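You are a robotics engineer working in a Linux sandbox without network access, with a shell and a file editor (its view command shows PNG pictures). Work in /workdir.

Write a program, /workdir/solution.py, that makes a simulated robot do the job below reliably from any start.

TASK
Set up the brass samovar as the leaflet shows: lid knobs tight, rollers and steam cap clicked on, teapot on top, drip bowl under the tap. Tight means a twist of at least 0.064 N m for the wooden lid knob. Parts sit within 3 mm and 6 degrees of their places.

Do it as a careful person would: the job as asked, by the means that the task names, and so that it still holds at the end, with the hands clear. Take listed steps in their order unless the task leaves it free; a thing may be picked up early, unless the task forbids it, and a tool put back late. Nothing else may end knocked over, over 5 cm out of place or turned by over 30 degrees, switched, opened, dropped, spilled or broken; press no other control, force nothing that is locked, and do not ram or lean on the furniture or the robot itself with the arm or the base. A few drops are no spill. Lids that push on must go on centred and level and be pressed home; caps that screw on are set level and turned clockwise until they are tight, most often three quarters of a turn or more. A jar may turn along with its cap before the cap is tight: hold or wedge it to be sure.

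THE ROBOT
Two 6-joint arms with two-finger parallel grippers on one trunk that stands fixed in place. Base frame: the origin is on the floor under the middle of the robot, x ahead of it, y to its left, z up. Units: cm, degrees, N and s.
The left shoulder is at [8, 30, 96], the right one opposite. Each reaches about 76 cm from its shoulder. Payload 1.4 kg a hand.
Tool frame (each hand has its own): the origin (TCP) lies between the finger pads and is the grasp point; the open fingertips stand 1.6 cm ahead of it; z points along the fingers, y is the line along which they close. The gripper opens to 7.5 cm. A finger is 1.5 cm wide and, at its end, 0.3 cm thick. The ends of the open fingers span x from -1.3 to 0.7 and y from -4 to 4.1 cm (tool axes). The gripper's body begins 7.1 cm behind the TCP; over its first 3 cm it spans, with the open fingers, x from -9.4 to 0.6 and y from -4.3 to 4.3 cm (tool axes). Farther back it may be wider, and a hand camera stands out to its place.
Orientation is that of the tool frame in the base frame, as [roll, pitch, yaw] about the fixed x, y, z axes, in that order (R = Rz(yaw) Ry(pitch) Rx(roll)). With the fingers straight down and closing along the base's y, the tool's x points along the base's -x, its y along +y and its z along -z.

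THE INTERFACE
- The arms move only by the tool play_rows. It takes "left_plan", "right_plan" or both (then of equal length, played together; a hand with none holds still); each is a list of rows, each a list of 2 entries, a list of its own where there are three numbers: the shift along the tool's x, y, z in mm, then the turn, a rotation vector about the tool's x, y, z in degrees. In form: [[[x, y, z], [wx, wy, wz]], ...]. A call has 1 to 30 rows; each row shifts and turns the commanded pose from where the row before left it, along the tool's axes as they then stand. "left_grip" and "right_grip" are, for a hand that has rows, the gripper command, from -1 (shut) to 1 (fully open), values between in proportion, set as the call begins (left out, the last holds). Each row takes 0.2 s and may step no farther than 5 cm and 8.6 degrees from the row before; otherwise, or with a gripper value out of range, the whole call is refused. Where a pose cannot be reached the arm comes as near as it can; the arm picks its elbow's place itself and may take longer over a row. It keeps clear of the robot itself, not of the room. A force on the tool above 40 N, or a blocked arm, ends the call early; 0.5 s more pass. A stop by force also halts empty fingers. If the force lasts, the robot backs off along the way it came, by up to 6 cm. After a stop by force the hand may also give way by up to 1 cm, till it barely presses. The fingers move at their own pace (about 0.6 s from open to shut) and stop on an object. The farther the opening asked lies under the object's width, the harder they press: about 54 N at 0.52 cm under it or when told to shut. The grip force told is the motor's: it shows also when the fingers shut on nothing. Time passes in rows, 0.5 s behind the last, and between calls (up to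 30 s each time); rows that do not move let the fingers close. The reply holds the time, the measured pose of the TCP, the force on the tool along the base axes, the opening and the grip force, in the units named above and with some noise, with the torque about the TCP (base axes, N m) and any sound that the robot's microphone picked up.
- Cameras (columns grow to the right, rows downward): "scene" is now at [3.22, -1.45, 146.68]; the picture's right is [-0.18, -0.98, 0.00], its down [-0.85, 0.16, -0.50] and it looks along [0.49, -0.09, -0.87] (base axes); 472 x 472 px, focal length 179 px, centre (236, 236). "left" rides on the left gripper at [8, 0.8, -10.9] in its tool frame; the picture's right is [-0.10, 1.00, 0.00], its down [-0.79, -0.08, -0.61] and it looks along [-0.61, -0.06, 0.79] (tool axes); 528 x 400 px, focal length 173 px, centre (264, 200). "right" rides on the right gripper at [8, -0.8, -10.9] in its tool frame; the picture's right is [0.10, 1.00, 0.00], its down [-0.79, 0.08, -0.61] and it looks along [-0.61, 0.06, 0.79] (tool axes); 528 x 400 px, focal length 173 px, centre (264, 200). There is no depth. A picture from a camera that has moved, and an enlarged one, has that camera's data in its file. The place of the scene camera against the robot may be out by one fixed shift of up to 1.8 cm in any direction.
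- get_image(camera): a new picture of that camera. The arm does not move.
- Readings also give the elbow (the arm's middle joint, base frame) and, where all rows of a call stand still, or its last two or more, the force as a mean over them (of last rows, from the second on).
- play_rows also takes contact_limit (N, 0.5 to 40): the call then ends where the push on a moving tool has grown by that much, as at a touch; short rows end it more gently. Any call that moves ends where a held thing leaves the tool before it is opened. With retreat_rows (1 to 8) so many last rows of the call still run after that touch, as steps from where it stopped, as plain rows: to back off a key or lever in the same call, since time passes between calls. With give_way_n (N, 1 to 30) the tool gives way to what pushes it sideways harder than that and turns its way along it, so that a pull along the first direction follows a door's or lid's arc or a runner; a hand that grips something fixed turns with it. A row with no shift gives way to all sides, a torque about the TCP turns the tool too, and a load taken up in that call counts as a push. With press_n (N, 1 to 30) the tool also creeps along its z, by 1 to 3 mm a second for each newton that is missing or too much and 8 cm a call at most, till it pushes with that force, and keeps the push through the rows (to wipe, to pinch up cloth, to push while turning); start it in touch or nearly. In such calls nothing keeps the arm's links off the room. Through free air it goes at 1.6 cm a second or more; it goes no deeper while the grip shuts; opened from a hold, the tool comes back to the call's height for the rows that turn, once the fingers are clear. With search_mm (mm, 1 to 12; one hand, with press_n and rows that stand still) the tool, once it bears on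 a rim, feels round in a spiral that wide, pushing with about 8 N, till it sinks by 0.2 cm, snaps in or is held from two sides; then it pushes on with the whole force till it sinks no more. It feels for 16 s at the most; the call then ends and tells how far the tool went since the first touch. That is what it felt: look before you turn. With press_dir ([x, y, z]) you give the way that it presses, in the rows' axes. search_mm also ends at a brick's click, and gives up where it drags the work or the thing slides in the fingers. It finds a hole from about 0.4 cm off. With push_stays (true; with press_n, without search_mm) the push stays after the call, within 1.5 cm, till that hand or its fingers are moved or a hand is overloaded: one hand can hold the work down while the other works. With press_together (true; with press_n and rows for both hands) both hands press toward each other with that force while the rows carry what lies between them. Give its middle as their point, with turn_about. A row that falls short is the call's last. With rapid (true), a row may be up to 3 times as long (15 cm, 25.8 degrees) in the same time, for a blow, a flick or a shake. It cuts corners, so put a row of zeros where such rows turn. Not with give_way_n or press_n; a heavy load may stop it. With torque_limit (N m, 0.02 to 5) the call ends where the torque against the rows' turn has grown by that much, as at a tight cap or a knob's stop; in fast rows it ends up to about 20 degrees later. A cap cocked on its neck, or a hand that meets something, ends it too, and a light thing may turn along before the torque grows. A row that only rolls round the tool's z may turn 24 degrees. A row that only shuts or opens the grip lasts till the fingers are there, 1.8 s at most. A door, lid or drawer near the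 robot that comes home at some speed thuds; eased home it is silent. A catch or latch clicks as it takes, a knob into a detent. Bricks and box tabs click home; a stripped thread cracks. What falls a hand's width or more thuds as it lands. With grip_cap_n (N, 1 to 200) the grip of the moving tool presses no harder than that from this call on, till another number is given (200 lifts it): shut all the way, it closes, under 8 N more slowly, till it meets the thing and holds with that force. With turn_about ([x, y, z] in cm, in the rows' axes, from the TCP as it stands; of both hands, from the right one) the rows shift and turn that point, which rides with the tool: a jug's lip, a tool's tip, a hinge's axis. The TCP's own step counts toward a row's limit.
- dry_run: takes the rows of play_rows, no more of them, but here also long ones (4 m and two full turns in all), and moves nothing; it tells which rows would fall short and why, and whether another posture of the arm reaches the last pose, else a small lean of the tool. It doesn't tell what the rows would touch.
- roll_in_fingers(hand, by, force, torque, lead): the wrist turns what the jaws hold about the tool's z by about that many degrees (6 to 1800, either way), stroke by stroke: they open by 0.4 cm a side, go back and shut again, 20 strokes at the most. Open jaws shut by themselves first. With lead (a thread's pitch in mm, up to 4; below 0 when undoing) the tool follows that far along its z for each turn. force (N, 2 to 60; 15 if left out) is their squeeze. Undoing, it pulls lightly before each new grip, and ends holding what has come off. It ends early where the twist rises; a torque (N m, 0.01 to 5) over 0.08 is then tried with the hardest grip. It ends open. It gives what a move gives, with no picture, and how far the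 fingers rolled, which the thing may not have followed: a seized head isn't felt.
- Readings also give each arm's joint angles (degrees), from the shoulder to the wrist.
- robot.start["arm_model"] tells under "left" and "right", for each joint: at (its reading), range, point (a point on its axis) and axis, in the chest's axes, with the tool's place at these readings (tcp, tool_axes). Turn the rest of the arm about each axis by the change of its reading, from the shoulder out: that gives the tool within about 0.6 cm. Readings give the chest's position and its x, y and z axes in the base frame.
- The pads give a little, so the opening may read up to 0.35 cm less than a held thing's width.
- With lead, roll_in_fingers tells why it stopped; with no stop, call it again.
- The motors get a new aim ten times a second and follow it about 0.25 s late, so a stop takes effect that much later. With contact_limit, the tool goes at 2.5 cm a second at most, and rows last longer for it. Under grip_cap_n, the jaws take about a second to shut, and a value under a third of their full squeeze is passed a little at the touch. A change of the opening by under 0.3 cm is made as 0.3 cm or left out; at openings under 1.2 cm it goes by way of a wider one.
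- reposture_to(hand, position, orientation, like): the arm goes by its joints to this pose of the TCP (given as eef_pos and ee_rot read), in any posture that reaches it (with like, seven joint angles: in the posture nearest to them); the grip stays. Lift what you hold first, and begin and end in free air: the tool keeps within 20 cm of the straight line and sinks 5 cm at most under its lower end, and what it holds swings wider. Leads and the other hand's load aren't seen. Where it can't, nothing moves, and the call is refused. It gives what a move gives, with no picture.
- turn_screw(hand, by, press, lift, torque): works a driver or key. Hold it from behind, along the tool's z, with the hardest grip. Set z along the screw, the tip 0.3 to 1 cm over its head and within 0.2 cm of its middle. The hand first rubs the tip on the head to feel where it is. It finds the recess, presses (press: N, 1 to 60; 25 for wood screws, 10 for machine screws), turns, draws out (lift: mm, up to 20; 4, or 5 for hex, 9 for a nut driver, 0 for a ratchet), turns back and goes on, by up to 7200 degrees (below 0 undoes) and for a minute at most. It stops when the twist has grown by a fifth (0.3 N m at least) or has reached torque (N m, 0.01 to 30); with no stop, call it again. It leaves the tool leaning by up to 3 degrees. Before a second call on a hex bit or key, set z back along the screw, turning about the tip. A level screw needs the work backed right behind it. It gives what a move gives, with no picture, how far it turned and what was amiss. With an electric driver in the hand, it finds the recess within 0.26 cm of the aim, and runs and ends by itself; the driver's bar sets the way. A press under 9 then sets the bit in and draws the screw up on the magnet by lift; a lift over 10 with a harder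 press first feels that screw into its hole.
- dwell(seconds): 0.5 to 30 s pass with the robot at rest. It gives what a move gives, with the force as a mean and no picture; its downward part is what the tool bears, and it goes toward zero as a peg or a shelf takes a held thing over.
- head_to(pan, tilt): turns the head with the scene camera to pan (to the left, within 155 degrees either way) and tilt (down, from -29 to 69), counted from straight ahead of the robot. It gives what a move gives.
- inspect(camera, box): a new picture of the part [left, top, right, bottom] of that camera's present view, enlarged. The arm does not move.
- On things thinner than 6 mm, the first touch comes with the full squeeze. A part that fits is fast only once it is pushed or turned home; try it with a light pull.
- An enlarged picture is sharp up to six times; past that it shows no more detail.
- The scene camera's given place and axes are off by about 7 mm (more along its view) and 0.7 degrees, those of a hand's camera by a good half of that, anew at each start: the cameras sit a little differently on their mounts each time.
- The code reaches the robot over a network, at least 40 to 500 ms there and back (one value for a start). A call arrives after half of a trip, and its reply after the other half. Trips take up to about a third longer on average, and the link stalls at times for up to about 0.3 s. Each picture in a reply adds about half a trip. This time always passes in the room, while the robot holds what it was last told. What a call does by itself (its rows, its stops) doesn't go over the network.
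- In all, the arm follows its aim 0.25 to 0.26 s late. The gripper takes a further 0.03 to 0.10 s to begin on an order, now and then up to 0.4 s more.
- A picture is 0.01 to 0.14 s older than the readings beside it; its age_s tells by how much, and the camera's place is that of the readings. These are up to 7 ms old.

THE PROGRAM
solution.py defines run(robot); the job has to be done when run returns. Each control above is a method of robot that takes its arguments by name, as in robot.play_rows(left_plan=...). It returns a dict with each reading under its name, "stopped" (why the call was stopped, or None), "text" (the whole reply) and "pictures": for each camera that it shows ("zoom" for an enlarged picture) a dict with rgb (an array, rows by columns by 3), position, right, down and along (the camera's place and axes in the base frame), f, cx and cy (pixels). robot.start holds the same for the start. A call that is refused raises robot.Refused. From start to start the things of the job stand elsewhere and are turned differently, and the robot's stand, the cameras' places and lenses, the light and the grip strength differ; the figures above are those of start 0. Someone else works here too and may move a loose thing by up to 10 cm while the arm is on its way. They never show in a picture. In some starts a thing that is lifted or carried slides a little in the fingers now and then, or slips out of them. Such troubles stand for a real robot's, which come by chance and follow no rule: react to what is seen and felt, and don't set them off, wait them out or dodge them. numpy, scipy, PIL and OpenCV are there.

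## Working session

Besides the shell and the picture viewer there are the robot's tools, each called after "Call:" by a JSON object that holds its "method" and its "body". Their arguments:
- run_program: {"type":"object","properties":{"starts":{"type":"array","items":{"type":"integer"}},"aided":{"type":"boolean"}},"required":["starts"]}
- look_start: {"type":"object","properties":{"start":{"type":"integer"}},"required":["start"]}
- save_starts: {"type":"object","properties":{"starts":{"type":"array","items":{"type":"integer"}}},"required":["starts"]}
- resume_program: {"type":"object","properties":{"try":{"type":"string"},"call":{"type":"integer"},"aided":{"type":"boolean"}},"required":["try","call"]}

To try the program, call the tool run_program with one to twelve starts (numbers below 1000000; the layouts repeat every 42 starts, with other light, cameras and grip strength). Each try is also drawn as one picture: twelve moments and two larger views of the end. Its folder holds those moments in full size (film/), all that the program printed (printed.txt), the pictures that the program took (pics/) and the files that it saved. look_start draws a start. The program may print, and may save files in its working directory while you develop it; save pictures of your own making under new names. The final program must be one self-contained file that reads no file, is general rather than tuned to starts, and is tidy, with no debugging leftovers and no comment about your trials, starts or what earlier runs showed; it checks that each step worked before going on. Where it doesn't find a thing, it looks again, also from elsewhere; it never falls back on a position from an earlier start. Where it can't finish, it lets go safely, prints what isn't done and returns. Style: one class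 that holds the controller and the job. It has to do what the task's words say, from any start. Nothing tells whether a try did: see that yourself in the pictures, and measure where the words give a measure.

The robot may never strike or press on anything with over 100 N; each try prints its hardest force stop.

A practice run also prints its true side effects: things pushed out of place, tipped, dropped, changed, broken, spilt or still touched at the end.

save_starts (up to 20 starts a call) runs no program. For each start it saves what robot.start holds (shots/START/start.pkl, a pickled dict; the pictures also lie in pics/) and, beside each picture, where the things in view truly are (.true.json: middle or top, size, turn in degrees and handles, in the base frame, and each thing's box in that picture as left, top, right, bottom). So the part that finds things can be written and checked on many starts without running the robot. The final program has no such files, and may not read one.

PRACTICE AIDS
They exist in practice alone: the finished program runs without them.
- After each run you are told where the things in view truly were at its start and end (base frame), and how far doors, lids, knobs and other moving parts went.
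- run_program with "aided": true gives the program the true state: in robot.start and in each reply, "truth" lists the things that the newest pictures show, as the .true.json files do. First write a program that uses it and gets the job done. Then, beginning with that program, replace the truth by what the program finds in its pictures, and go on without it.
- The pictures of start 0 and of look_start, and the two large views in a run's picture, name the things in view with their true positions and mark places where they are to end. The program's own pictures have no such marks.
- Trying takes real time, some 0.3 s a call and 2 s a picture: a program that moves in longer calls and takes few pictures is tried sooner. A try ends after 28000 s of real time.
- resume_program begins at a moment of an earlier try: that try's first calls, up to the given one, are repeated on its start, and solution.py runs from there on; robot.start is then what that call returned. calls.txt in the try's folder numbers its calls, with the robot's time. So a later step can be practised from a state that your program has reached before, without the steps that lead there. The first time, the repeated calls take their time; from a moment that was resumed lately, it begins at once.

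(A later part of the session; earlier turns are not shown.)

```bash
cd /workdir; ls; wc -l src/*.py dv.py lib.py
```

```text
__pycache__
ba.py
cal.py
dv.py
g1.py
g2.py
g3.py
kin0.py
lay.py
lib.py
m0.py
m1.py
m2.py
m3.py
m4.py
m5.py
mont.py
pics
pm.py
runs
shapes0.py
shots
solution.py
src
start0
t1.py
t2.py
t3.py
tmp
views.py
  112 src/a_geom.py
  135 src/b_shape.py
  121 src/c_parts.py
  264 src/d_fit.py
  129 src/e_arm.py
   15 src/f_head.py
  120 src/g_see.py
   64 dv.py
  107 lib.py
 1067 total
```

```bash
cd /workdir; cat src/a_geom.py src/b_shape.py src/c_parts.py
```

```text
"""Sets up a brass samovar as its leaflet shows, with two arms and three cameras.

Every part has a shape model whose edges are fitted to the pictures. That gives the true pose of
the parts and of the hands, which the arms' own readings miss by millimetres and degrees.
Units are cm, degrees and N; poses are 4x4 matrices in the base frame unless told otherwise.
"""
import itertools
from functools import cached_property

import cv2
import numpy as np
from scipy.spatial import ConvexHull, cKDTree
from scipy.spatial.transform import Rotation

X, Y, Z = np.eye(3)
inv, norm = np.linalg.inv, np.linalg.norm
RANDOM = np.random.default_rng(1)


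# ---------------------------------------------------------------- geometry

def unit(v):
    v = np.asarray(v, float)
    return v / (norm(v, axis=-1, keepdims=True) + 1e-12)


def turn(vector):
    """Rotation matrix of a rotation vector in degrees."""
    return cv2.Rodrigues(np.radians(np.asarray(vector, float)))[0]


def rotvec(R):
    return np.degrees(Rotation.from_matrix(R[:3, :3]).as_rotvec())


def pose(position=(0, 0, 0), R=None):
    T = np.eye(4)
    T[:3, 3] = position
    if R is not None:
        T[:3, :3] = R
    return T


def upright(position, yaw=0):
    return pose(position, turn(Z * yaw))


def shifted(T, shift):
    return pose(T[:3, 3] + shift, T[:3, :3])


def turned(T, vector, pivot):
    R = turn(vector)
    return pose(pivot + R @ (T[:3, 3] - pivot), R @ T[:3, :3])


def apply(T, points):
    return np.asarray(points, float) @ T[:3, :3].T + T[:3, 3]


def heading(v):
    return np.degrees(np.arctan2(v[1], v[0]))


def wrap(angle, period=360):
    return (angle + period / 2) % period - period / 2


def angle_between(a, b):
    return np.degrees(np.arctan2(norm(np.cross(a, b)), np.dot(a, b)))


def swing(a, b):
    """The smallest rotation vector that takes direction a to b."""
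    return unit(np.cross(a, b)) * angle_between(a, b)


def across(axis):
    """Two unit vectors square to the axis and to each other."""
    a = unit(np.cross(axis, X if abs(axis[0]) < 0.8 else Y))
    return a, np.cross(axis, a)


def twist(T):
    return np.r_[T[:3, 3], rotvec(T)]


def untwist(v):
    """The pose, or poses, of a shift and a rotation vector."""
    v = np.asarray(v, float)
    T = np.tile(np.eye(4), v.shape[:-1] + (1, 1))
    T[..., :3, 3] = v[..., :3]
    T[..., :3, :3] = Rotation.from_rotvec(np.radians(v[..., 3:])).as_matrix()
    return T


def adjoint(T):
    """Takes a small twist in the axes of T to the parent's axes."""
    R, A = T[:3, :3], np.zeros((6, 6))
    A[:3, :3] = A[3:, 3:] = R
    A[:3, 3:] = np.radians(np.cross(T[:3, 3], R.T).T)
    return A



def first(items):
    return items[0]


def camera_pose(picture):
    U, _, V = np.linalg.svd(np.c_[picture['right'], picture['down'], picture['along']])
    return pose(picture['position'], U @ V)

# ---------------------------------------------------------------- shapes

class Shape:
    """A solid made of turned pieces and convex blocks; it tells where its edges show."""

    def __init__(self, spacing):
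        self.spacing = spacing
        self.cones, self.blocks = np.zeros((0, 9)), []
        self.creases, self.sides = np.zeros((0, 14)), np.zeros((0, 16))
        self.cloud = np.zeros((0, 3))

    def _count(self, length):
        return int(np.ceil(length / self.spacing))

    def lathe(self, profile, at=(0, 0, 0), axis=Z, rims=True):
        """A turned piece. The profile of (radius, height) runs up the outside, then inward."""
        profile, at, axis = np.array(profile, float), np.array(at, float), unit(axis)
        steps = np.diff(profile, axis=0)
        normals = unit(steps[:, ::-1] * [1, -1])
        e1, e2 = across(axis)
        for (r, h), step, n in zip(profile, steps, normals):
            rise = step[1] if abs(step[1]) > 1e-3 else 1e-3
            self.cones = np.vstack([self.cones, np.r_[at + h * axis, axis, rise, r, step[0] / rise]])
            if n[0] > 0.05:
                count = self._count(norm(step))
                rows = [np.r_[at + (h + k * step[1]) * axis, axis, r + k * step[0], n, step, side, 0, 0, 0, 0]
                        for k in (np.arange(count) + 0.5) / count for side in (-1, 1)]
                self.sides = np.vstack([self.sides, rows])
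        for (r, h), n1, n2 in zip(profile[1:], normals, normals[1:]):
            if not rims or n1[0] * n2[1] - n1[1] * n2[0] <= 0:
                continue
            angles = np.linspace(0, 2 * np.pi, max(12, self._count(2 * np.pi * r)), endpoint=False)
            out = np.outer(np.cos(angles), e1) + np.outer(np.sin(angles), e2)
            rows = np.c_[at + h * axis + r * out, np.cross(axis, out), n1[0] * out + n1[1] * axis,
                         n2[0] * out + n2[1] * axis, np.full(len(out), n1 @ n2 < 0.72), np.zeros(len(out))]
            self.creases = np.vstack([self.creases, rows])
        for a, b in zip(profile, profile[1:]):
            for r, h in np.linspace(a, b, self._count(norm(b - a)) + 1):
                angles = np.linspace(0, 2 * np.pi, 1 + self._count(2 * np.pi * r), endpoint=False)[:, None]
                self.cloud = np.vstack([self.cloud, at + h * axis + r * (np.cos(angles) * e1 + np.sin(angles) * e2)])
        return self

    def tube(self, points, radii):
        points = np.array(points, float)
        radii = np.broadcast_to(radii, len(points))
        for a, b, ra, rb in zip(points, points[1:], radii, radii[1:]):
            self.lathe([(ra, 0), (rb, norm(b - a))], a, b - a, rims=False)
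        return self

    def block(self, points, edges=True):
        """The convex hull of the points."""
        points = np.array(points, float)
        hull = ConvexHull(points)
        self.blocks.append(np.unique(hull.equations.round(5), axis=0))
        for a, b, c in points[hull.simplices]:
            n = self._count(min(max(norm(b - a), norm(c - a)), 40 * self.spacing))
            u, v = np.triu_indices(n + 1)
            self.cloud = np.vstack([self.cloud, a + np.outer(u, b - a) / n + np.outer(n - v, c - a) / n])
        pairs = [(i, j) for i, near in enumerate(hull.neighbors) for j in near if j > i]
        for i, j in pairs if edges else []:
            n1, n2 = hull.equations[[i, j], :3]
            a, b = points[np.intersect1d(hull.simplices[i], hull.simplices[j])]
            count = self._count(norm(b - a))
            if n1 @ n2 < 0.999:
                rows = [np.r_[a + k * (b - a), unit(b - a), n1, n2, n1 @ n2 < 0.72, 0]
                        for k in (np.arange(count) + 0.5) / count]
                self.creases = np.vstack([self.creases, rows])
        return self

    def box(self, xs, ys, zs, edges=True):
        return self.block(list(itertools.product(xs, ys, zs)), edges)

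    @cached_property
    def middle(self):
        return (self.cloud.min(0) + self.cloud.max(0)) / 2

    @cached_property
    def reach(self):
        return norm(self.cloud - self.middle, axis=1).max() + 0.05

    @cached_property
    def surface(self):
        """Points spread evenly over the solid."""
        return self.cloud[np.unique(np.floor(self.cloud / (0.7 * self.spacing)), axis=0, return_index=True)[1]]

    def edges(self, eye):
        """Points, tangents and outward normals of the edges that face the eye, and which are outlines."""
        c, s = self.creases, self.sides
        facing = [((eye - c[:, :3]) * c[:, k:k + 3]).sum(1) > 0 for k in (6, 9)]
        outline = facing[0] != facing[1]
        shown = outline | (facing[0] & (c[:, 12] > 0))
        axis, to_eye = s[:, 3:6], eye - s[:, :3]
        height = (to_eye * axis).sum(1)
        level = to_eye - height[:, None] * axis
        cos = (s[:, 7] * s[:, 6] - s[:, 8] * height) / (s[:, 7] * norm(level, axis=1) + 1e-9)
        sin = np.sqrt(np.clip(1 - cos ** 2, 0, 1)) * s[:, 11]
        out = cos[:, None] * unit(level) + sin[:, None] * np.cross(axis, unit(level))
        keep = np.r_[shown, np.abs(cos) < 0.98]
        self.last = keep
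        self.every = np.vstack([c[:, :3], s[:, :3] + s[:, 6:7] * out])
        return (self.every[keep],
                np.vstack([c[:, 3:6], unit(s[:, 9:10] * out + s[:, 10:11] * axis)])[keep],
                np.vstack([unit(c[:, 6:9] + c[:, 9:12]), s[:, 7:8] * out + s[:, 8:9] * axis])[keep],
                np.r_[outline, np.ones(len(s), bool)][keep])

    def hides(self, eye, points):
        """Which of the points the solid hides from the eye."""
        hidden = np.zeros(len(points), bool)
        middle, reach = self.middle, self.reach
        rays = points - eye
        along = np.clip(rays @ (middle - eye) / (rays ** 2).sum(1), 0, 1)
        near = norm(eye + along[:, None] * rays - middle, axis=1) < reach
        rays, hit = rays[near], np.zeros(near.sum(), bool)
        if not len(rays):
            return hidden
        with np.errstate(divide='ignore', invalid='ignore'):
            if len(self.cones):
                offset, axis = eye - self.cones[:, :3], self.cones[:, 3:6]
                rise, radius, slope = self.cones[:, 6:].T
                h0, dh = (offset * axis).sum(1), rays @ axis.T
                r0, dr = radius + slope * h0, slope * dh
                a = (rays ** 2).sum(1)[:, None] - dh ** 2 - dr ** 2
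                b = rays @ offset.T - h0 * dh - r0 * dr
                root = np.sqrt(b * b - a * ((offset ** 2).sum(1) - h0 ** 2 - r0 ** 2))
                for t in ((-b - root) / a, (-b + root) / a):
                    k = (h0 + t * dh) / rise
                    hit |= ((t > 0) & (t < 1) & (k >= 0) & (k <= 1)).any(1)
            for planes in self.blocks:
                rate = rays @ planes[:, :3].T + 1e-12
                t = -(planes[:, :3] @ eye + planes[:, 3]) / rate
                hit |= np.where(rate < 0, t, 0).max(1).clip(0) < np.where(rate > 0, t, 1).min(1).clip(None, 1)
        hidden[near] = hit
        return hidden



# ---------------------------------------------------------------- the things of the job
# A part's origin is the middle of its foot. The samovar's tap and the lid's vent point along -x.

def samovar_shape():
    shape = Shape(0.3).box((-5.42, 5.42), (-5.42, 5.42), (1.3, 1.9))
    shape.lathe([(4.4, 1.9), (4.4, 2.58), (2.78, 3.24), (2.78, 5.28), (2.95, 5.84), (5.22, 6.66), (6.55, 8.49),
                 (6.76, 12.04), (6.58, 15.35), (6.12, 16.86), (6.53, 17.13), (6.53, 17.23), (5.92, 17.23), (5.92, 9),
                 (2.18, 9), (2.18, 20.5), (1.88, 20.64), (1.81, 20.64), (1.81, 9)])
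    for sx, sy in itertools.product((-1, 1), repeat=2):
        xs = (2.61 * sx, 3.05 * sx)
        shape.box(xs, (5.6 * sy, 10.08 * sy), (14.11, 14.67))
        shape.box(xs, (9.73 * sy, 10.08 * sy), (14.67, 15.37)).box(xs, (8.73 * sy, 9.08 * sy), (14.67, 15.37))
    shape.lathe([(0, 6.86), (0.72, 6.86), (1.08, 7.3), (1.08, 9.64), (0.65, 9.64), (0.65, 7.4)], (-9.82, 0, 0))
    shape.tube([(-6, 0, 8.22), (-9.2, 0, 8.22)], 0.62)
    return shape.tube([(-10.8, 0, 8.22), (-12.02, 0, 8.22), (-12.4, 0, 7.57), (-12.87, 0, 6.06)], 0.47)


def lid_shape():
    shape = Shape(0.25).lathe([(5.4, 0), (5.64, 0), (5.64, 0.5), (6.6, 0.5), (6.6, 0.8), (4.5, 1.1), (2.7, 1.3),
                               (2.7, 2.21), (2.59, 2.44), (2.27, 2.44), (2.27, 0.6), (5.4, 0.6)])
    shape.spacing = 0.13
    for y in (-4.61, 4.61):
        shape.lathe([(0.23, 1.1), (0.23, 1.96), (0.16, 2.06), (0, 2.06)], (0, y, 0))
    return shape.lathe([(0.4, 1.1), (0.4, 1.75), (0.32, 1.87), (0, 1.87)], (-4.63, 0, 0))


def key_shape():
    shape = Shape(0.15).lathe([(0, 0), (0.34, 0), (0.47, 0.27), (0.47, 2.1), (0.84, 2.1), (0.84, 2.29), (0.36, 2.53),
                               (0.25, 3.4), (0, 3.4)])
    a = np.arange(13) * np.pi / 6
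    for y, z in ((-0.92, 4.07), (0.92, 4.07), (0, 5.2)):
        shape.tube(np.c_[0 * a, y + 0.7 * np.cos(a), z + 0.7 * np.sin(a)], 0.21)
    return shape


def teapot_shape():
    shape = Shape(0.25).lathe([(0, 0), (2.65, 0), (2.65, 0.62), (3.9, 1.8), (4.33, 2.98), (3.7, 5.07), (2.3, 5.98),
                               (2.52, 6.58), (2.56, 6.8), (2.2, 6.8), (2.1, 6.1), (3.8, 3), (0, 0.5)])
    handle = (3.25, 5.09), (5.3, 5.61), (6.32, 5.48), (7.08, 4.02), (6.26, 3.13), (4.22, 2.16)
    shape.tube([(0, -y, z) for y, z in handle], 0.4)
    return shape.tube([(0, 3.86, 2.41), (0, 5.43, 3.5), (0, 6.07, 5.32), (0, 7.32, 6.66)], 0.56)


def cutting_board_shape():
    shape = Shape(0.5).box((-9.95, 9.95), (-13.95, 13.95), (0.05, 0.92)).box((-8, -3), (9.85, 12.65), (1, 1.4))
    shape.spacing = 0.25
    return shape.lathe([(1.3, 1.4), (1.3, 2.6), (0.6, 2.6), (0.6, 1.4)], (-5.5, 11.25, 0))


def finger_shape(side):
    sections = [(1.6, -0.5, 0.47, 0, 0.26), (1.15, -1.02, 0.55, 0, 0.28), (-1.3, -2.91, 0.54, 0, 0.75),
                (-3.2, -4.84, 0.56, 0.21, 1.54), (-5, -7.78, 0.58, 0.29, 2.28)]
    shape = Shape(0.2)
    for pair in zip(sections, sections[1:]):
        shape.block([(x, side * y, s[0]) for s in pair for x in s[1:3] for y in s[3:]])
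    c = shape.creases
    shape.creases = c[((abs(c[:, 5]) > 0.1) | (c[:, 2] > 1.59)) & (c[:, 12] > 0)]
    return shape


SAMOVAR, CUTTING_BOARD = samovar_shape(), cutting_board_shape()
BOARD_HALF = np.array([10, 14])
GREEN_BOARD = Shape(0.5).box((-9.92, 9.92), (-13.92, 13.92), (0.05, 0.92))
TABLE_SIZE, TABLE_HEIGHT = np.array([80.0, 121.6]), 74.0
TABLE = Shape(1.5).box((0, TABLE_SIZE[0]), (-TABLE_SIZE[1] / 2, TABLE_SIZE[1] / 2), (-3, -0.12))
LEAFLET = Shape(1).block([(x, y, z) for x, z in ((0, 0), (15.3, 26.5), (19.3, 0)) for y in (-21, 21)])
FINGERS = finger_shape(-1), finger_shape(1)
PALM = Shape(3).box((-10, 1), (-6.2, 6.2), (-9.3, -5), False).box((-7.4, -1.4), (-3, 3), (-21, -9), False)


class Kind:
    """A kind of part.

    rests are the tilts at which it can lie. grips are (middle, closing direction, width) of the places
    where the fingers may take it. period is the turn about its axis that leaves it the same (0: any).
    """

    def __init__(self, name, colour, shape, grips, rests=(0,), period=0):
        self.name, self.colour, self.shape, self.grips = name, colour, shape, grips
        self.rests, self.period = rests, period

    def resting(self, tilt, yaw):
        """Its pose at rest, with its middle over the origin."""
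        R = turn(Z * yaw) @ turn(Y * tilt)
        return pose((R @ -self.shape.middle) * [1, 1, 0] - Z * (self.shape.cloud @ R[2]).min(), R)

    def yaws(self, tilt, step):
        """The turns that make it look different at this tilt."""
        return np.arange(0, (self.period or 1) if tilt % 180 == 0 else 180 if self is ROLLER else 360, step)


def lathe(spacing, *profile):
    return Shape(spacing).lathe(profile)


ROLLER = Kind('handle roller', 'wood', lathe(
    0.15, (0, 0), (0.22, 0), (0.22, 0.6), (0.68, 0.6), (0.85, 1.7), (0.85, 4.6), (0.68, 5.7), (0.22, 5.7),
    (0.22, 6.3), (0, 6.3)), [((0, 0, 3.15), Y, 1.7)], rests=(90,))
KEY = Kind('tap key', 'brass', key_shape(), [], rests=(0, 99), period=180)
LID = Kind('ring lid', 'brass', lid_shape(), [], period=360)
KNOB = Kind('lid knob', 'wood', lathe(
    0.1, (0.25, 0), (0.77, 0), (0.77, 0.29), (0.56, 0.5), (0.98, 0.85), (1.1, 1.83), (0.85, 2.27), (0, 2.42)),
    [((0, 0, 1.5), Y, 2.15)], rests=(0, 87, 180))
STEAM_CAP = Kind('steam cap', 'brass', lathe(0.1, (0.4, 0), (0.75, 0), (0.75, 1), (0.52, 1.39), (0, 1.5)),
                 [((0, 0, 0.7), Y, 1.5)], rests=(0, 90))
FLUE_CAP = Kind('flue cap', 'brass', lathe(
    0.13, (0, 0), (1.65, 0), (1.65, 0.6), (2.26, 0.6), (2.26, 0.85), (1.25, 1.15), (0.4, 1.4), (0.4, 1.62), (0.77, 1.65),
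    (0.77, 2.22), (0.55, 2.44), (0, 2.5)), [((0, 0, 1.95), Y, 1.55)])
CROWN = Kind('crown', 'brass', lathe(
    0.25, (2.75, 0), (2.96, 0), (2.96, 4.46), (3.68, 5.21), (3.68, 6), (3.33, 6), (3.33, 5.34), (2.75, 5.34), (2.75, 0)),
    [((3.5, 0, 5.65), X, 0.37)])
TEAPOT = Kind('teapot', 'china', teapot_shape(), [], period=360)
TEAPOT_LID = Kind('teapot lid', 'china', lathe(
    0.13, (0, 0), (2, 0), (2, 0.6), (2.62, 0.6), (2.62, 0.78), (1.31, 1.32), (0.41, 1.46), (0.41, 1.85), (0.71, 1.9),
    (0.71, 2.53), (0.5, 2.72), (0, 2.8)), [((0, 0, 2.2), Y, 1.42)])
BOWL = Kind('drip bowl', 'brass', lathe(
    0.2, (0, 0), (1.7, 0), (1.7, 0.25), (2.67, 1.45), (2.9, 3), (2.71, 3), (2.47, 1.5), (1.5, 0.35), (0, 0.35)),
    [((0, 0, 2.8), Y, 5.8)])
KINDS = (LID, TEAPOT, CROWN, BOWL, TEAPOT_LID, FLUE_CAP, ROLLER, ROLLER, KEY, KNOB, KNOB, STEAM_CAP)
```

```bash
cd /workdir; cat src/d_fit.py src/e_arm.py
```

```text
# ---------------------------------------------------------------- fitting shapes to pictures

class Frame:
    """A pose that a fit may adjust: of a thing, a hand or a camera, carried by its parent."""

    def __init__(self, T, shape=None, parent=None):
        self.T, self.shape, self.parent = T.copy(), shape, parent

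    @property
    def world(self):
        return self.T if self.parent is None else self.parent.world @ self.T

    @property
    def middle(self):
        return apply(self.world, self.shape.middle)

    def move(self, M):
        """Makes a move that is given in the base frame."""
        self.T = self.T @ inv(self.world) @ M @ self.world

    def carried_by(self, frame):
        return frame is self or (self.parent is not None and self.parent.carried_by(frame))


class Part(Frame):
    """A part of the job: loose, held (a hand is its parent) or set in its place."""

    def __init__(self, kind, T):
        super().__init__(T, kind.shape)
        self.kind, self.set, self.doubt = kind, False, None


class Picture:
    """One picture, the frame of its camera, and the things whose edges or bulk show in it."""

    def __init__(self, data, camera, things=(), screens=()):
        self.rgb, self.f = data['rgb'], data['f']
        self.centre = np.array([data['cx'], data['cy']]) - 0.5
        self.size = np.array(self.rgb.shape[1::-1])
        self.camera, self.things, self.screens = camera, list(things), list(screens)
        self.cast = data.get('cast', np.zeros(2))
        self.smooth, self.maps = cv2.GaussianBlur(self.rgb.astype(np.float32), (0, 0), 0.9), {}
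        gx, gy = (cv2.Sobel(self.smooth, cv2.CV_32F, *d, scale=1 / 8) for d in ((1, 0), (0, 1)))
        self.tensor = np.dstack([(gx * gx).sum(2), (gx * gy).sum(2), (gy * gy).sum(2)])
        self.grain = 3 + 2 * np.sqrt(np.median((self.tensor[..., 0] + self.tensor[..., 2])[::4, ::4]))

    def cut(self, middle, radius, things, scale=1):
        """The part of the picture about a place, with other things in it."""
        pixel, depth = self.project(middle)
        low, high = (np.clip(pixel + k * radius * self.f / depth, [0, 0] + 8 * (k > 0) * np.ones(2), self.size - 8 * (k < 0))
                     .astype(int) for k in (-1, 1))
        high -= (high - low) % scale
        rgb = cv2.resize(self.rgb[low[1]:high[1], low[0]:high[0]], tuple((high - low) // scale), interpolation=cv2.INTER_AREA)
        cx, cy = (self.centre + 0.5 - low) / scale
        return Picture(dict(rgb=rgb, f=self.f / scale, cx=cx, cy=cy, cast=self.cast), self.camera, things,
                       self.things + self.screens)

    def project(self, points):
        local = apply(inv(self.camera.world), points)
        return local[..., :2] / np.maximum(local[..., 2:], 1e-3) * self.f + self.centre, local[..., 2]

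    def ray(self, pixel):
        return self.camera.world[:3, :3] @ unit(np.r_[(np.asarray(pixel) - self.centre) / self.f, 1])

    def holds(self, pixels, border=2):
        return ((pixels > border) & (pixels < self.size - 1 - border)).all(-1)

    def sample(self, image, points):
        """The image's values where the points show, for those in the picture."""
        pixels = self.project(points)[0]
        u, v = np.round(np.clip(pixels, 0, self.size - 1)).astype(int).T
        return (image[v, u].T * self.holds(pixels)).T

    @cached_property
    def chroma(self):
        return -np.diff(np.log(self.smooth + 8)).astype(np.float32)

    def coloured(self, colour):
        red, yellow = np.moveaxis(self.chroma - self.cast, -1, 0)
        if colour == 'brass':
            return (yellow > 0.3 + 1.1 * np.maximum(red, 0)) & (red > -0.15)
        if colour == 'wood':
            return (red > 0.2) & (yellow < 0.95 * red)
        return (red > -0.07) & (red < 0.2) & (yellow < 0.3)

    def hidden(self, points, but=None):
        hidden, eye = np.zeros(len(points), bool), self.camera.world[:3, 3]
        for thing in dict.fromkeys(self.things + self.screens):
            if thing is not but and len(points):
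                local = inv(thing.world)
                hidden |= thing.shape.hides(apply(local, eye), apply(local, points))
        return hidden

    def edges(self, thing):
        """The thing's visible edge points: place, pixel, outward pixel normal, depth, outline or not."""
        T, eye = thing.world, self.camera.world[:3, 3]
        points, tangents, normals, outline = thing.shape.edges(apply(inv(T), eye))
        points, tangents, normals = apply(T, points), tangents @ T[:3, :3].T, normals @ T[:3, :3].T
        pixels, depth = self.project(points)
        along = self.project(points + 0.01 * tangents)[0] - pixels
        keep = self.holds(pixels) & (depth > 2) & (norm(along, axis=1) * depth > 0.002 * self.f)
        index = np.flatnonzero(keep)
        index = index[~self.hidden(points[index] + 0.03 * normals[index])]
        # One point for every few pixels is enough.
        index = index[np.unique((pixels[index] // 3) @ [1, 1000], return_index=True)[1]]
        self.last = np.flatnonzero(thing.shape.last)[index]
        side = unit(along[index, ::-1] * [1, -1])
        outward = self.project(points[index] + 0.01 * normals[index])[0] - pixels[index]
        side *= np.where((side * outward).sum(1) < 0, -1, 1)[:, None]
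        return points[index], pixels[index], side, depth[index], outline[index]

    def _strength(self, tensor, normals):
        xx, xy, yy = np.moveaxis(tensor, -1, 0)
        nx, ny = normals[..., 0], normals[..., 1]
        square = np.maximum(xx * nx * nx + 2 * xy * nx * ny + yy * ny * ny, 0)
        return np.maximum(np.sqrt(square) - 1.5 * np.sqrt(np.maximum(xx + yy - square, 0)), 0)

    def peaks(self, pixels, normals, span):
        """Edge peaks along each normal: their offsets in pixels and their weights from 0 to 1."""
        steps = np.arange(-span - 1, span + 2)
        grid = (pixels[:, None] + steps[:, None] * normals[:, None]).astype(np.float32)
        g = self._strength(cv2.remap(self.tensor, grid, None, cv2.INTER_LINEAR), normals[:, None])
        left, mid, right = g[:, :-2], g[:, 1:-1], g[:, 2:]
        offsets = steps[1:-1] + np.clip(0.5 * (right - left) / (2 * mid - left - right + 1e-6), -0.5, 0.5)
        return offsets, np.where((mid >= left) & (mid > right), mid ** 2 / (mid ** 2 + self.grain ** 2), 0)

    def edge_maps(self, slack):
        """Edge weight in each of 12 directions, spread by the slack in pixels."""
        slack = int(round(slack))
        if slack not in self.maps:
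            maps = []
            for angle in np.arange(12) * np.pi / 12:
                g = self._strength(self.tensor, np.array([np.cos(angle), np.sin(angle)], np.float32))
                g = g * g / (g * g + (1.5 * self.grain) ** 2)
                if slack:
                    g = cv2.dilate(g, cv2.getStructuringElement(cv2.MORPH_ELLIPSE, (2 * slack + 1,) * 2))
                    g = cv2.GaussianBlur(g, (0, 0), 0.6 * slack)
                maps.append(g - 0.6 * cv2.blur(g, (8 * slack + 15,) * 2))
            self.maps[slack] = np.array(maps, np.float32)
        return self.maps[slack]

    def support(self, thing, within=1.5):
        """How well the picture bears out the thing's edges, from 0 to 1, and how many were tried."""
        _, pixels, normals, depth, outline = self.edges(thing)
        if not len(pixels):
            return 0.0, 0
        within = np.maximum(within, 0.03 * self.f / depth)[:, None]
        offsets, weights = self.peaks(pixels, normals, int(within.max()) + 2)
        best = (weights * np.exp(-0.5 * (offsets / within) ** 2)).max(1)
        return float(np.average(best, weights=np.where(outline, 1, 0.4))), len(pixels)

    def tint(self, part):
        """The share of the part's visible surface that has its colour."""
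        points = apply(part.world, part.shape.surface[::len(part.shape.surface) // 200 + 1])
        points = points[self.holds(self.project(points)[0]) & ~self.hidden(points, but=part)]
        return float(self.sample(self.coloured(part.kind.colour), points).mean()) if len(points) else 0.0


def doubt_about(frame, shifts, turns):
    """A covariance in a thing's own axes, from deviations along and about the base's axes at its middle."""
    A = inv(adjoint(frame.world)) @ adjoint(pose(frame.middle))
    return A @ np.diag(np.maximum(np.r_[shifts, turns], 0.01) ** 2) @ A.T


def information(sigmas):
    sigmas = np.asarray(sigmas, float)
    return inv(sigmas) if sigmas.ndim == 2 else np.diag(1 / np.maximum(sigmas, 1e-3) ** 2)


def fit(pictures, free, slacks=(0.3, 0.12, 0.05), priors=None):
    """Adjusts the free frames till the things' edges lie on those in the pictures.

    free maps each frame to its doubt: six standard deviations along and about its own axes, or a
    covariance. Each slack, in cm, is how far from the model a round looks for edges.
    Returns the covariance of each free frame.
    """
    frames = list(free)
    priors = {f: (priors or {}).get(f, f.T).copy() for f in frames}
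    prior = np.zeros((6 * len(frames),) * 2)
    for i, frame in enumerate(frames):
        prior[6 * i:6 * i + 6, 6 * i:6 * i + 6] = information(free[frame])
    normal = prior
    for slack in slacks:
        terms, adjoints = [], [adjoint(f.world) for f in frames]
        for picture in pictures:
            for thing in picture.things:
                signs = [thing.carried_by(f) - picture.camera.carried_by(f) for f in frames]
                points, pixels, normals, depth, outline = picture.edges(thing) if any(signs) else [[]] * 5
                if len(points) < 4:
                    continue
                slope = np.c_[normals, -(normals * (pixels - picture.centre)).sum(1) / picture.f]
                slope = (slope * (picture.f / depth)[:, None]) @ picture.camera.world[:3, :3].T
                rows = np.c_[slope, np.radians(np.cross(points, slope))]
                width = np.clip(slack * picture.f / depth, 0.9, 20)
                noise = np.hypot(0.5, 0.02 * picture.f / depth) * np.sqrt(np.maximum(len(points) / 40, 1))
                terms.append((np.hstack([s * rows @ A for s, A in zip(signs, adjoints)]), width,
                              np.where(outline, 1, 0.5) / noise ** 2,
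                              *picture.peaks(pixels, normals, int(2.5 * width.max()) + 1)))
        drift = np.concatenate([twist(inv(priors[f]) @ f.T) for f in frames])
        step = np.zeros(len(prior))
        for narrowing in (1, 1, 1, 0.8, 0.65, 0.5, 0.5):
            normal, pull = prior.copy(), -prior @ drift
            for J, width, trust, offsets, weights in terms:
                width = np.maximum(width * narrowing, 0.8)
                likely = weights * np.exp(-0.5 * ((offsets - (J @ step)[:, None]) / width[:, None]) ** 2)
                total = likely.sum(1)
                target = (likely ** 2 * offsets).sum(1) / ((likely ** 2).sum(1) + 1e-30)
                w = trust * total / (total + 0.25)
                normal += J.T @ (J * w[:, None])
                pull += J.T @ (w * target)
            step = np.linalg.solve(normal, pull)
        for i, frame in enumerate(frames):
            frame.T = frame.T @ untwist(step[6 * i:6 * i + 6])
    covariance = inv(normal)
    return {f: covariance[6 * i:6 * i + 6, 6 * i:6 * i + 6] for i, f in enumerate(frames)}


def sweep(pictures, frame, moves, slack):
    """Scores each of many small moves (4x4, base frame) of a frame by the edges in the pictures."""
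    scores, total = np.zeros(len(moves)), 1e-9
    for picture in pictures:
        for thing in picture.things:
            sign = thing.carried_by(frame) - picture.camera.carried_by(frame)
            points, _, normals, depth, outline = picture.edges(thing) if sign else [[]] * 5
            if len(points) < 4:
                continue
            pick = np.unique(np.linspace(0, len(points) - 1, 150).astype(int))
            weights = np.where(outline[pick], 1, 0.5) * (len(points) / len(pick)) ** 0.5
            maps = picture.edge_maps(np.clip(slack * picture.f / np.median(depth), 0, 10))
            bins = np.round(np.arctan2(normals[pick, 1], normals[pick, 0]) * 12 / np.pi).astype(int) % 12
            M = (inv(picture.camera.world) @ (moves if sign > 0 else inv(moves))).astype(np.float32)
            local = M[:, :3, :3] @ points[pick].T.astype(np.float32) + M[:, :3, 3:]
            scale = picture.f / np.maximum(local[:, 2], 0.5)
            u, v = ((local[:, k] * scale + picture.centre[k] + 0.5).astype(int) for k in (0, 1))
            inside = (u >= 0) & (v >= 0) & (u < picture.size[0]) & (v < picture.size[1])
            scores += (maps[bins, v * inside, u * inside] * inside) @ weights
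            total += weights.sum()
    return scores / total


def grid_moves(T, extents, steps):
    """Moves (base frame) that shift and turn a pose through a grid in its own axes."""
    axes = [np.arange(-int(e / s + 1e-6), int(e / s + 1e-6) + 1) * s for e, s in zip(extents, steps)]
    return T @ untwist(np.stack(np.meshgrid(*axes, indexing='ij'), -1).reshape(-1, 6)) @ inv(T)


def snap(pictures, frame, moves, slack):
    """Makes the best of the moves."""
    scores = sweep(pictures, frame, moves, slack)
    frame.move(moves[scores.argmax()])
    return scores.max()


def search(pictures, frame, doubt, slacks, count=3000):
    """Finds where a frame's edges fit best within its doubt, by ever finer random tries."""
    root, start = np.linalg.cholesky(inv(information(doubt))), frame.world
    best = np.zeros((1, 6))
    for k, slack in enumerate(slacks):
        tries = best[RANDOM.integers(len(best), size=count)] + RANDOM.normal(size=(count, 6)) * 1.2 * 0.4 ** k
        tries[:len(best)] = best
        scores = sweep(pictures, frame, start @ untwist(tries @ root.T) @ inv(frame.world), slack)
        best = tries[np.argsort(0.002 * (tries ** 2).sum(1) - scores)[:count // 100]]
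        frame.move(start @ untwist(root @ best[0]) @ inv(frame.world))


# ---------------------------------------------------------------- an arm

def joint(offset, axis, degrees):
    """Poses at an offset, turned about x, y or z (0, 1, 2) by each of the angles."""
    T = np.tile(pose(offset), np.shape(degrees) + (1, 1))
    i, j = (axis + 1) % 3, (axis + 2) % 3
    T[..., i, i] = T[..., j, j] = np.cos(np.radians(degrees))
    T[..., j, i] = np.sin(np.radians(degrees))
    T[..., i, j] = -T[..., j, i]
    return T


class Arm:
    """One arm's kinematics, and what has been learnt of how its true joints differ from their readings.

    Joint angles are true ones unless they are called readings. The errors are a Kalman filter's state:
    joint offsets, joint flex under load, a twist of the base, and one of the tool that fades with travel.
    """
    LOW, HIGH = np.array([-148, -88, 16, -88, 2, -118]), np.array([173, 118, 175, 88, 178, 118])
    FLANGE = pose((16.63, 0, -4.4), turn(Y * 90))
    WEIGHTS = ((1, (0, 0, 13), 12), (2, (12, 0, 5), 9), (3, (4, 0, 2), 4.5), (4, (3, 0, 0), 4), (5, (8, 0, 0), 6))
    FRICTION = np.array([0.22, 0.75, 0.7, 0.62, 0.52, 0.47])
    STIFFNESS = np.radians([80, 80, 80, 10, 10, 10])
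    FLEX, FLEX_DOUBT = np.array([0, 0, 0, 0, 0, 0.]), np.array([0.01, 0.3, 0.3, 1, 1, 1])
    LOCAL_DOUBT = np.array([0.1, 0.1, 0.1, 0.2, 0.2, 0.2])

    def __init__(self, name):
        self.name, self.side = name, 1 if name == 'left' else -1
        self.shoulder = np.array([6, 30 * self.side, 96])
        self.errors = np.r_[np.zeros(6), self.FLEX, np.zeros(12)]
        self.doubt = np.diag(np.r_[[2.0] * 6, self.FLEX_DOUBT, 0.5, 0.5, 0.3, 0.3, 0.3, 0.5, self.LOCAL_DOUBT] ** 2)
        self.readings, self.load = None, 0.0
        self.hand = Frame(np.eye(4))

    def links(self, q):
        """The frames of the six links and of the tool."""
        q, s = np.moveaxis(np.asarray(q, float), -1, 0), self.side
        steps = (joint(self.shoulder, 2, -s * q[0]), joint((2, 0, 0), 1, q[1]), joint((0, 0, 26.4), 1, q[2] - 90),
                 joint((24.5, 0, 6), 1, q[3]), joint((7.4, 0, 0), 2, s * (q[4] - 90)), joint((0, 0, 0), 0, -s * q[5]),
                 self.FLANGE)
        return list(itertools.accumulate(steps, np.matmul))

    def angles(self, T):
        """The joint angles that put the tool at the poses; NaN where none do."""
        wrist = T @ inv(self.FLANGE)
        x, y, z = np.moveaxis(wrist[..., :3, 3] - self.shoulder, -1, 0)
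        pan = np.arctan2(y, x)
        R = joint((0, 0, 0), 2, -np.degrees(pan)) @ wrist
        pitch, roll = np.arctan2(-R[..., 2, 0], R[..., 0, 0]), np.arctan2(-R[..., 1, 2], R[..., 1, 1])
        u, v = np.hypot(x, y) - 2 - 7.4 * np.cos(pitch), z + 7.4 * np.sin(pitch)
        with np.errstate(invalid='ignore'):
            lean = np.pi / 2 - np.arctan2(v, u) - np.arccos((60.71 + u * u + v * v) / (52.8 * np.hypot(u, v)))
        fore = np.arctan2(6, 24.5) - np.arctan2(v - 26.4 * np.cos(lean), u - 26.4 * np.sin(lean))
        yaw = np.arcsin(np.clip(R[..., 1, 0], -1, 1))
        return np.degrees(np.stack([-self.side * pan, lean, fore - lean + np.pi / 2, pitch - fore,
                                    np.pi / 2 + self.side * yaw, -self.side * roll], -1))

    def jacobian(self, q):
        """The tool's shift and turn (base axes) for a degree of each joint."""
        links, s = self.links(q), self.side
        axes = [sign * link[:3, k] for link, k, sign in zip(links, (2, 1, 1, 1, 2, 0), (-s, 1, 1, 1, s, -s))]
        return np.array([np.r_[np.radians(np.cross(a, links[6][:3, 3] - link[:3, 3])), a]
                         for a, link in zip(axes, links)]).T

    def torques(self, q, force):
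        """The joint torques, in N m, that go with a force at the tool."""
        return np.degrees(force @ self.jacobian(q)[:3]) / 100

    def weight(self, q):
        """The torques that the arm's own weight and its load put on the joints."""
        links, J = self.links(q), self.jacobian(q)
        total = self.torques(q, -Z * self.load)
        for k, middle, newtons in self.WEIGHTS:
            rise = np.degrees(J[2]) + np.cross(J[3:].T, apply(links[k], middle) - links[6][:3, 3])[:, 2]
            total[:k + 1] -= newtons * rise[:k + 1] / 100
        return total

    def true_angles(self, readings, errors=None):
        errors = self.errors if errors is None else errors
        return readings + errors[:6] + errors[6:12] * self.weight(readings)

    def as_readings(self, q):
        return 2 * q - self.true_angles(2 * q - self.true_angles(q))

    def _base(self, errors):
        return pose(self.shoulder) @ untwist(errors[12:18]) @ pose(-self.shoulder)

    def place(self, q, errors=None):
        """Where the tool truly is at these joint angles."""
        errors = self.errors if errors is None else errors
        return self._base(errors) @ self.links(q)[6] @ untwist(errors[18:])

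    def reach(self, T):
        """The joint angles that truly put the tool at the poses."""
        return self.angles(inv(self._base(self.errors)) @ T @ inv(untwist(self.errors[18:])))

    def room(self, q):
        """How many degrees the joints have left to their nearest limit."""
        readings = q - self.errors[:6]
        return np.nan_to_num(np.minimum(readings - self.LOW, self.HIGH - readings).min(-1), nan=-99)

    def moved_to(self, readings):
        if self.readings is not None:
            fade = np.r_[np.ones(18), [np.exp(-max(norm(readings - self.readings) - 0.3, 0) / 40)] * 6]
            self.errors *= fade
            self.doubt = self.doubt * np.outer(fade, fade) + np.diag((1 - fade ** 2) * np.r_[[0] * 18, self.LOCAL_DOUBT] ** 2)
        self.readings, self.q = readings, self.true_angles(readings)
        self.hand.T = self.expected = self.place(self.q)

    def _sensitivity(self):
        nudged = self.errors + 1e-3 * np.eye(24)
        return np.array([twist(inv(self.expected) @ self.place(self.true_angles(self.readings, e), e))
                         for e in nudged]).T / 1e-3

    def hand_doubt(self):
        H = self._sensitivity()
        return H @ self.doubt @ H.T

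    def learn(self, covariance):
        """Takes in a fit that has moved the hand's frame and left it with this covariance."""
        H, seen = self._sensitivity(), self.hand.T
        before = H @ self.doubt @ H.T
        gain = self.doubt @ H.T @ inv(before)
        for _ in range(2):
            self.errors = self.errors + gain @ twist(inv(self.expected) @ seen)
            self.moved_to(self.readings)
        self.doubt = self.doubt - gain @ (before - covariance) @ gain.T
```

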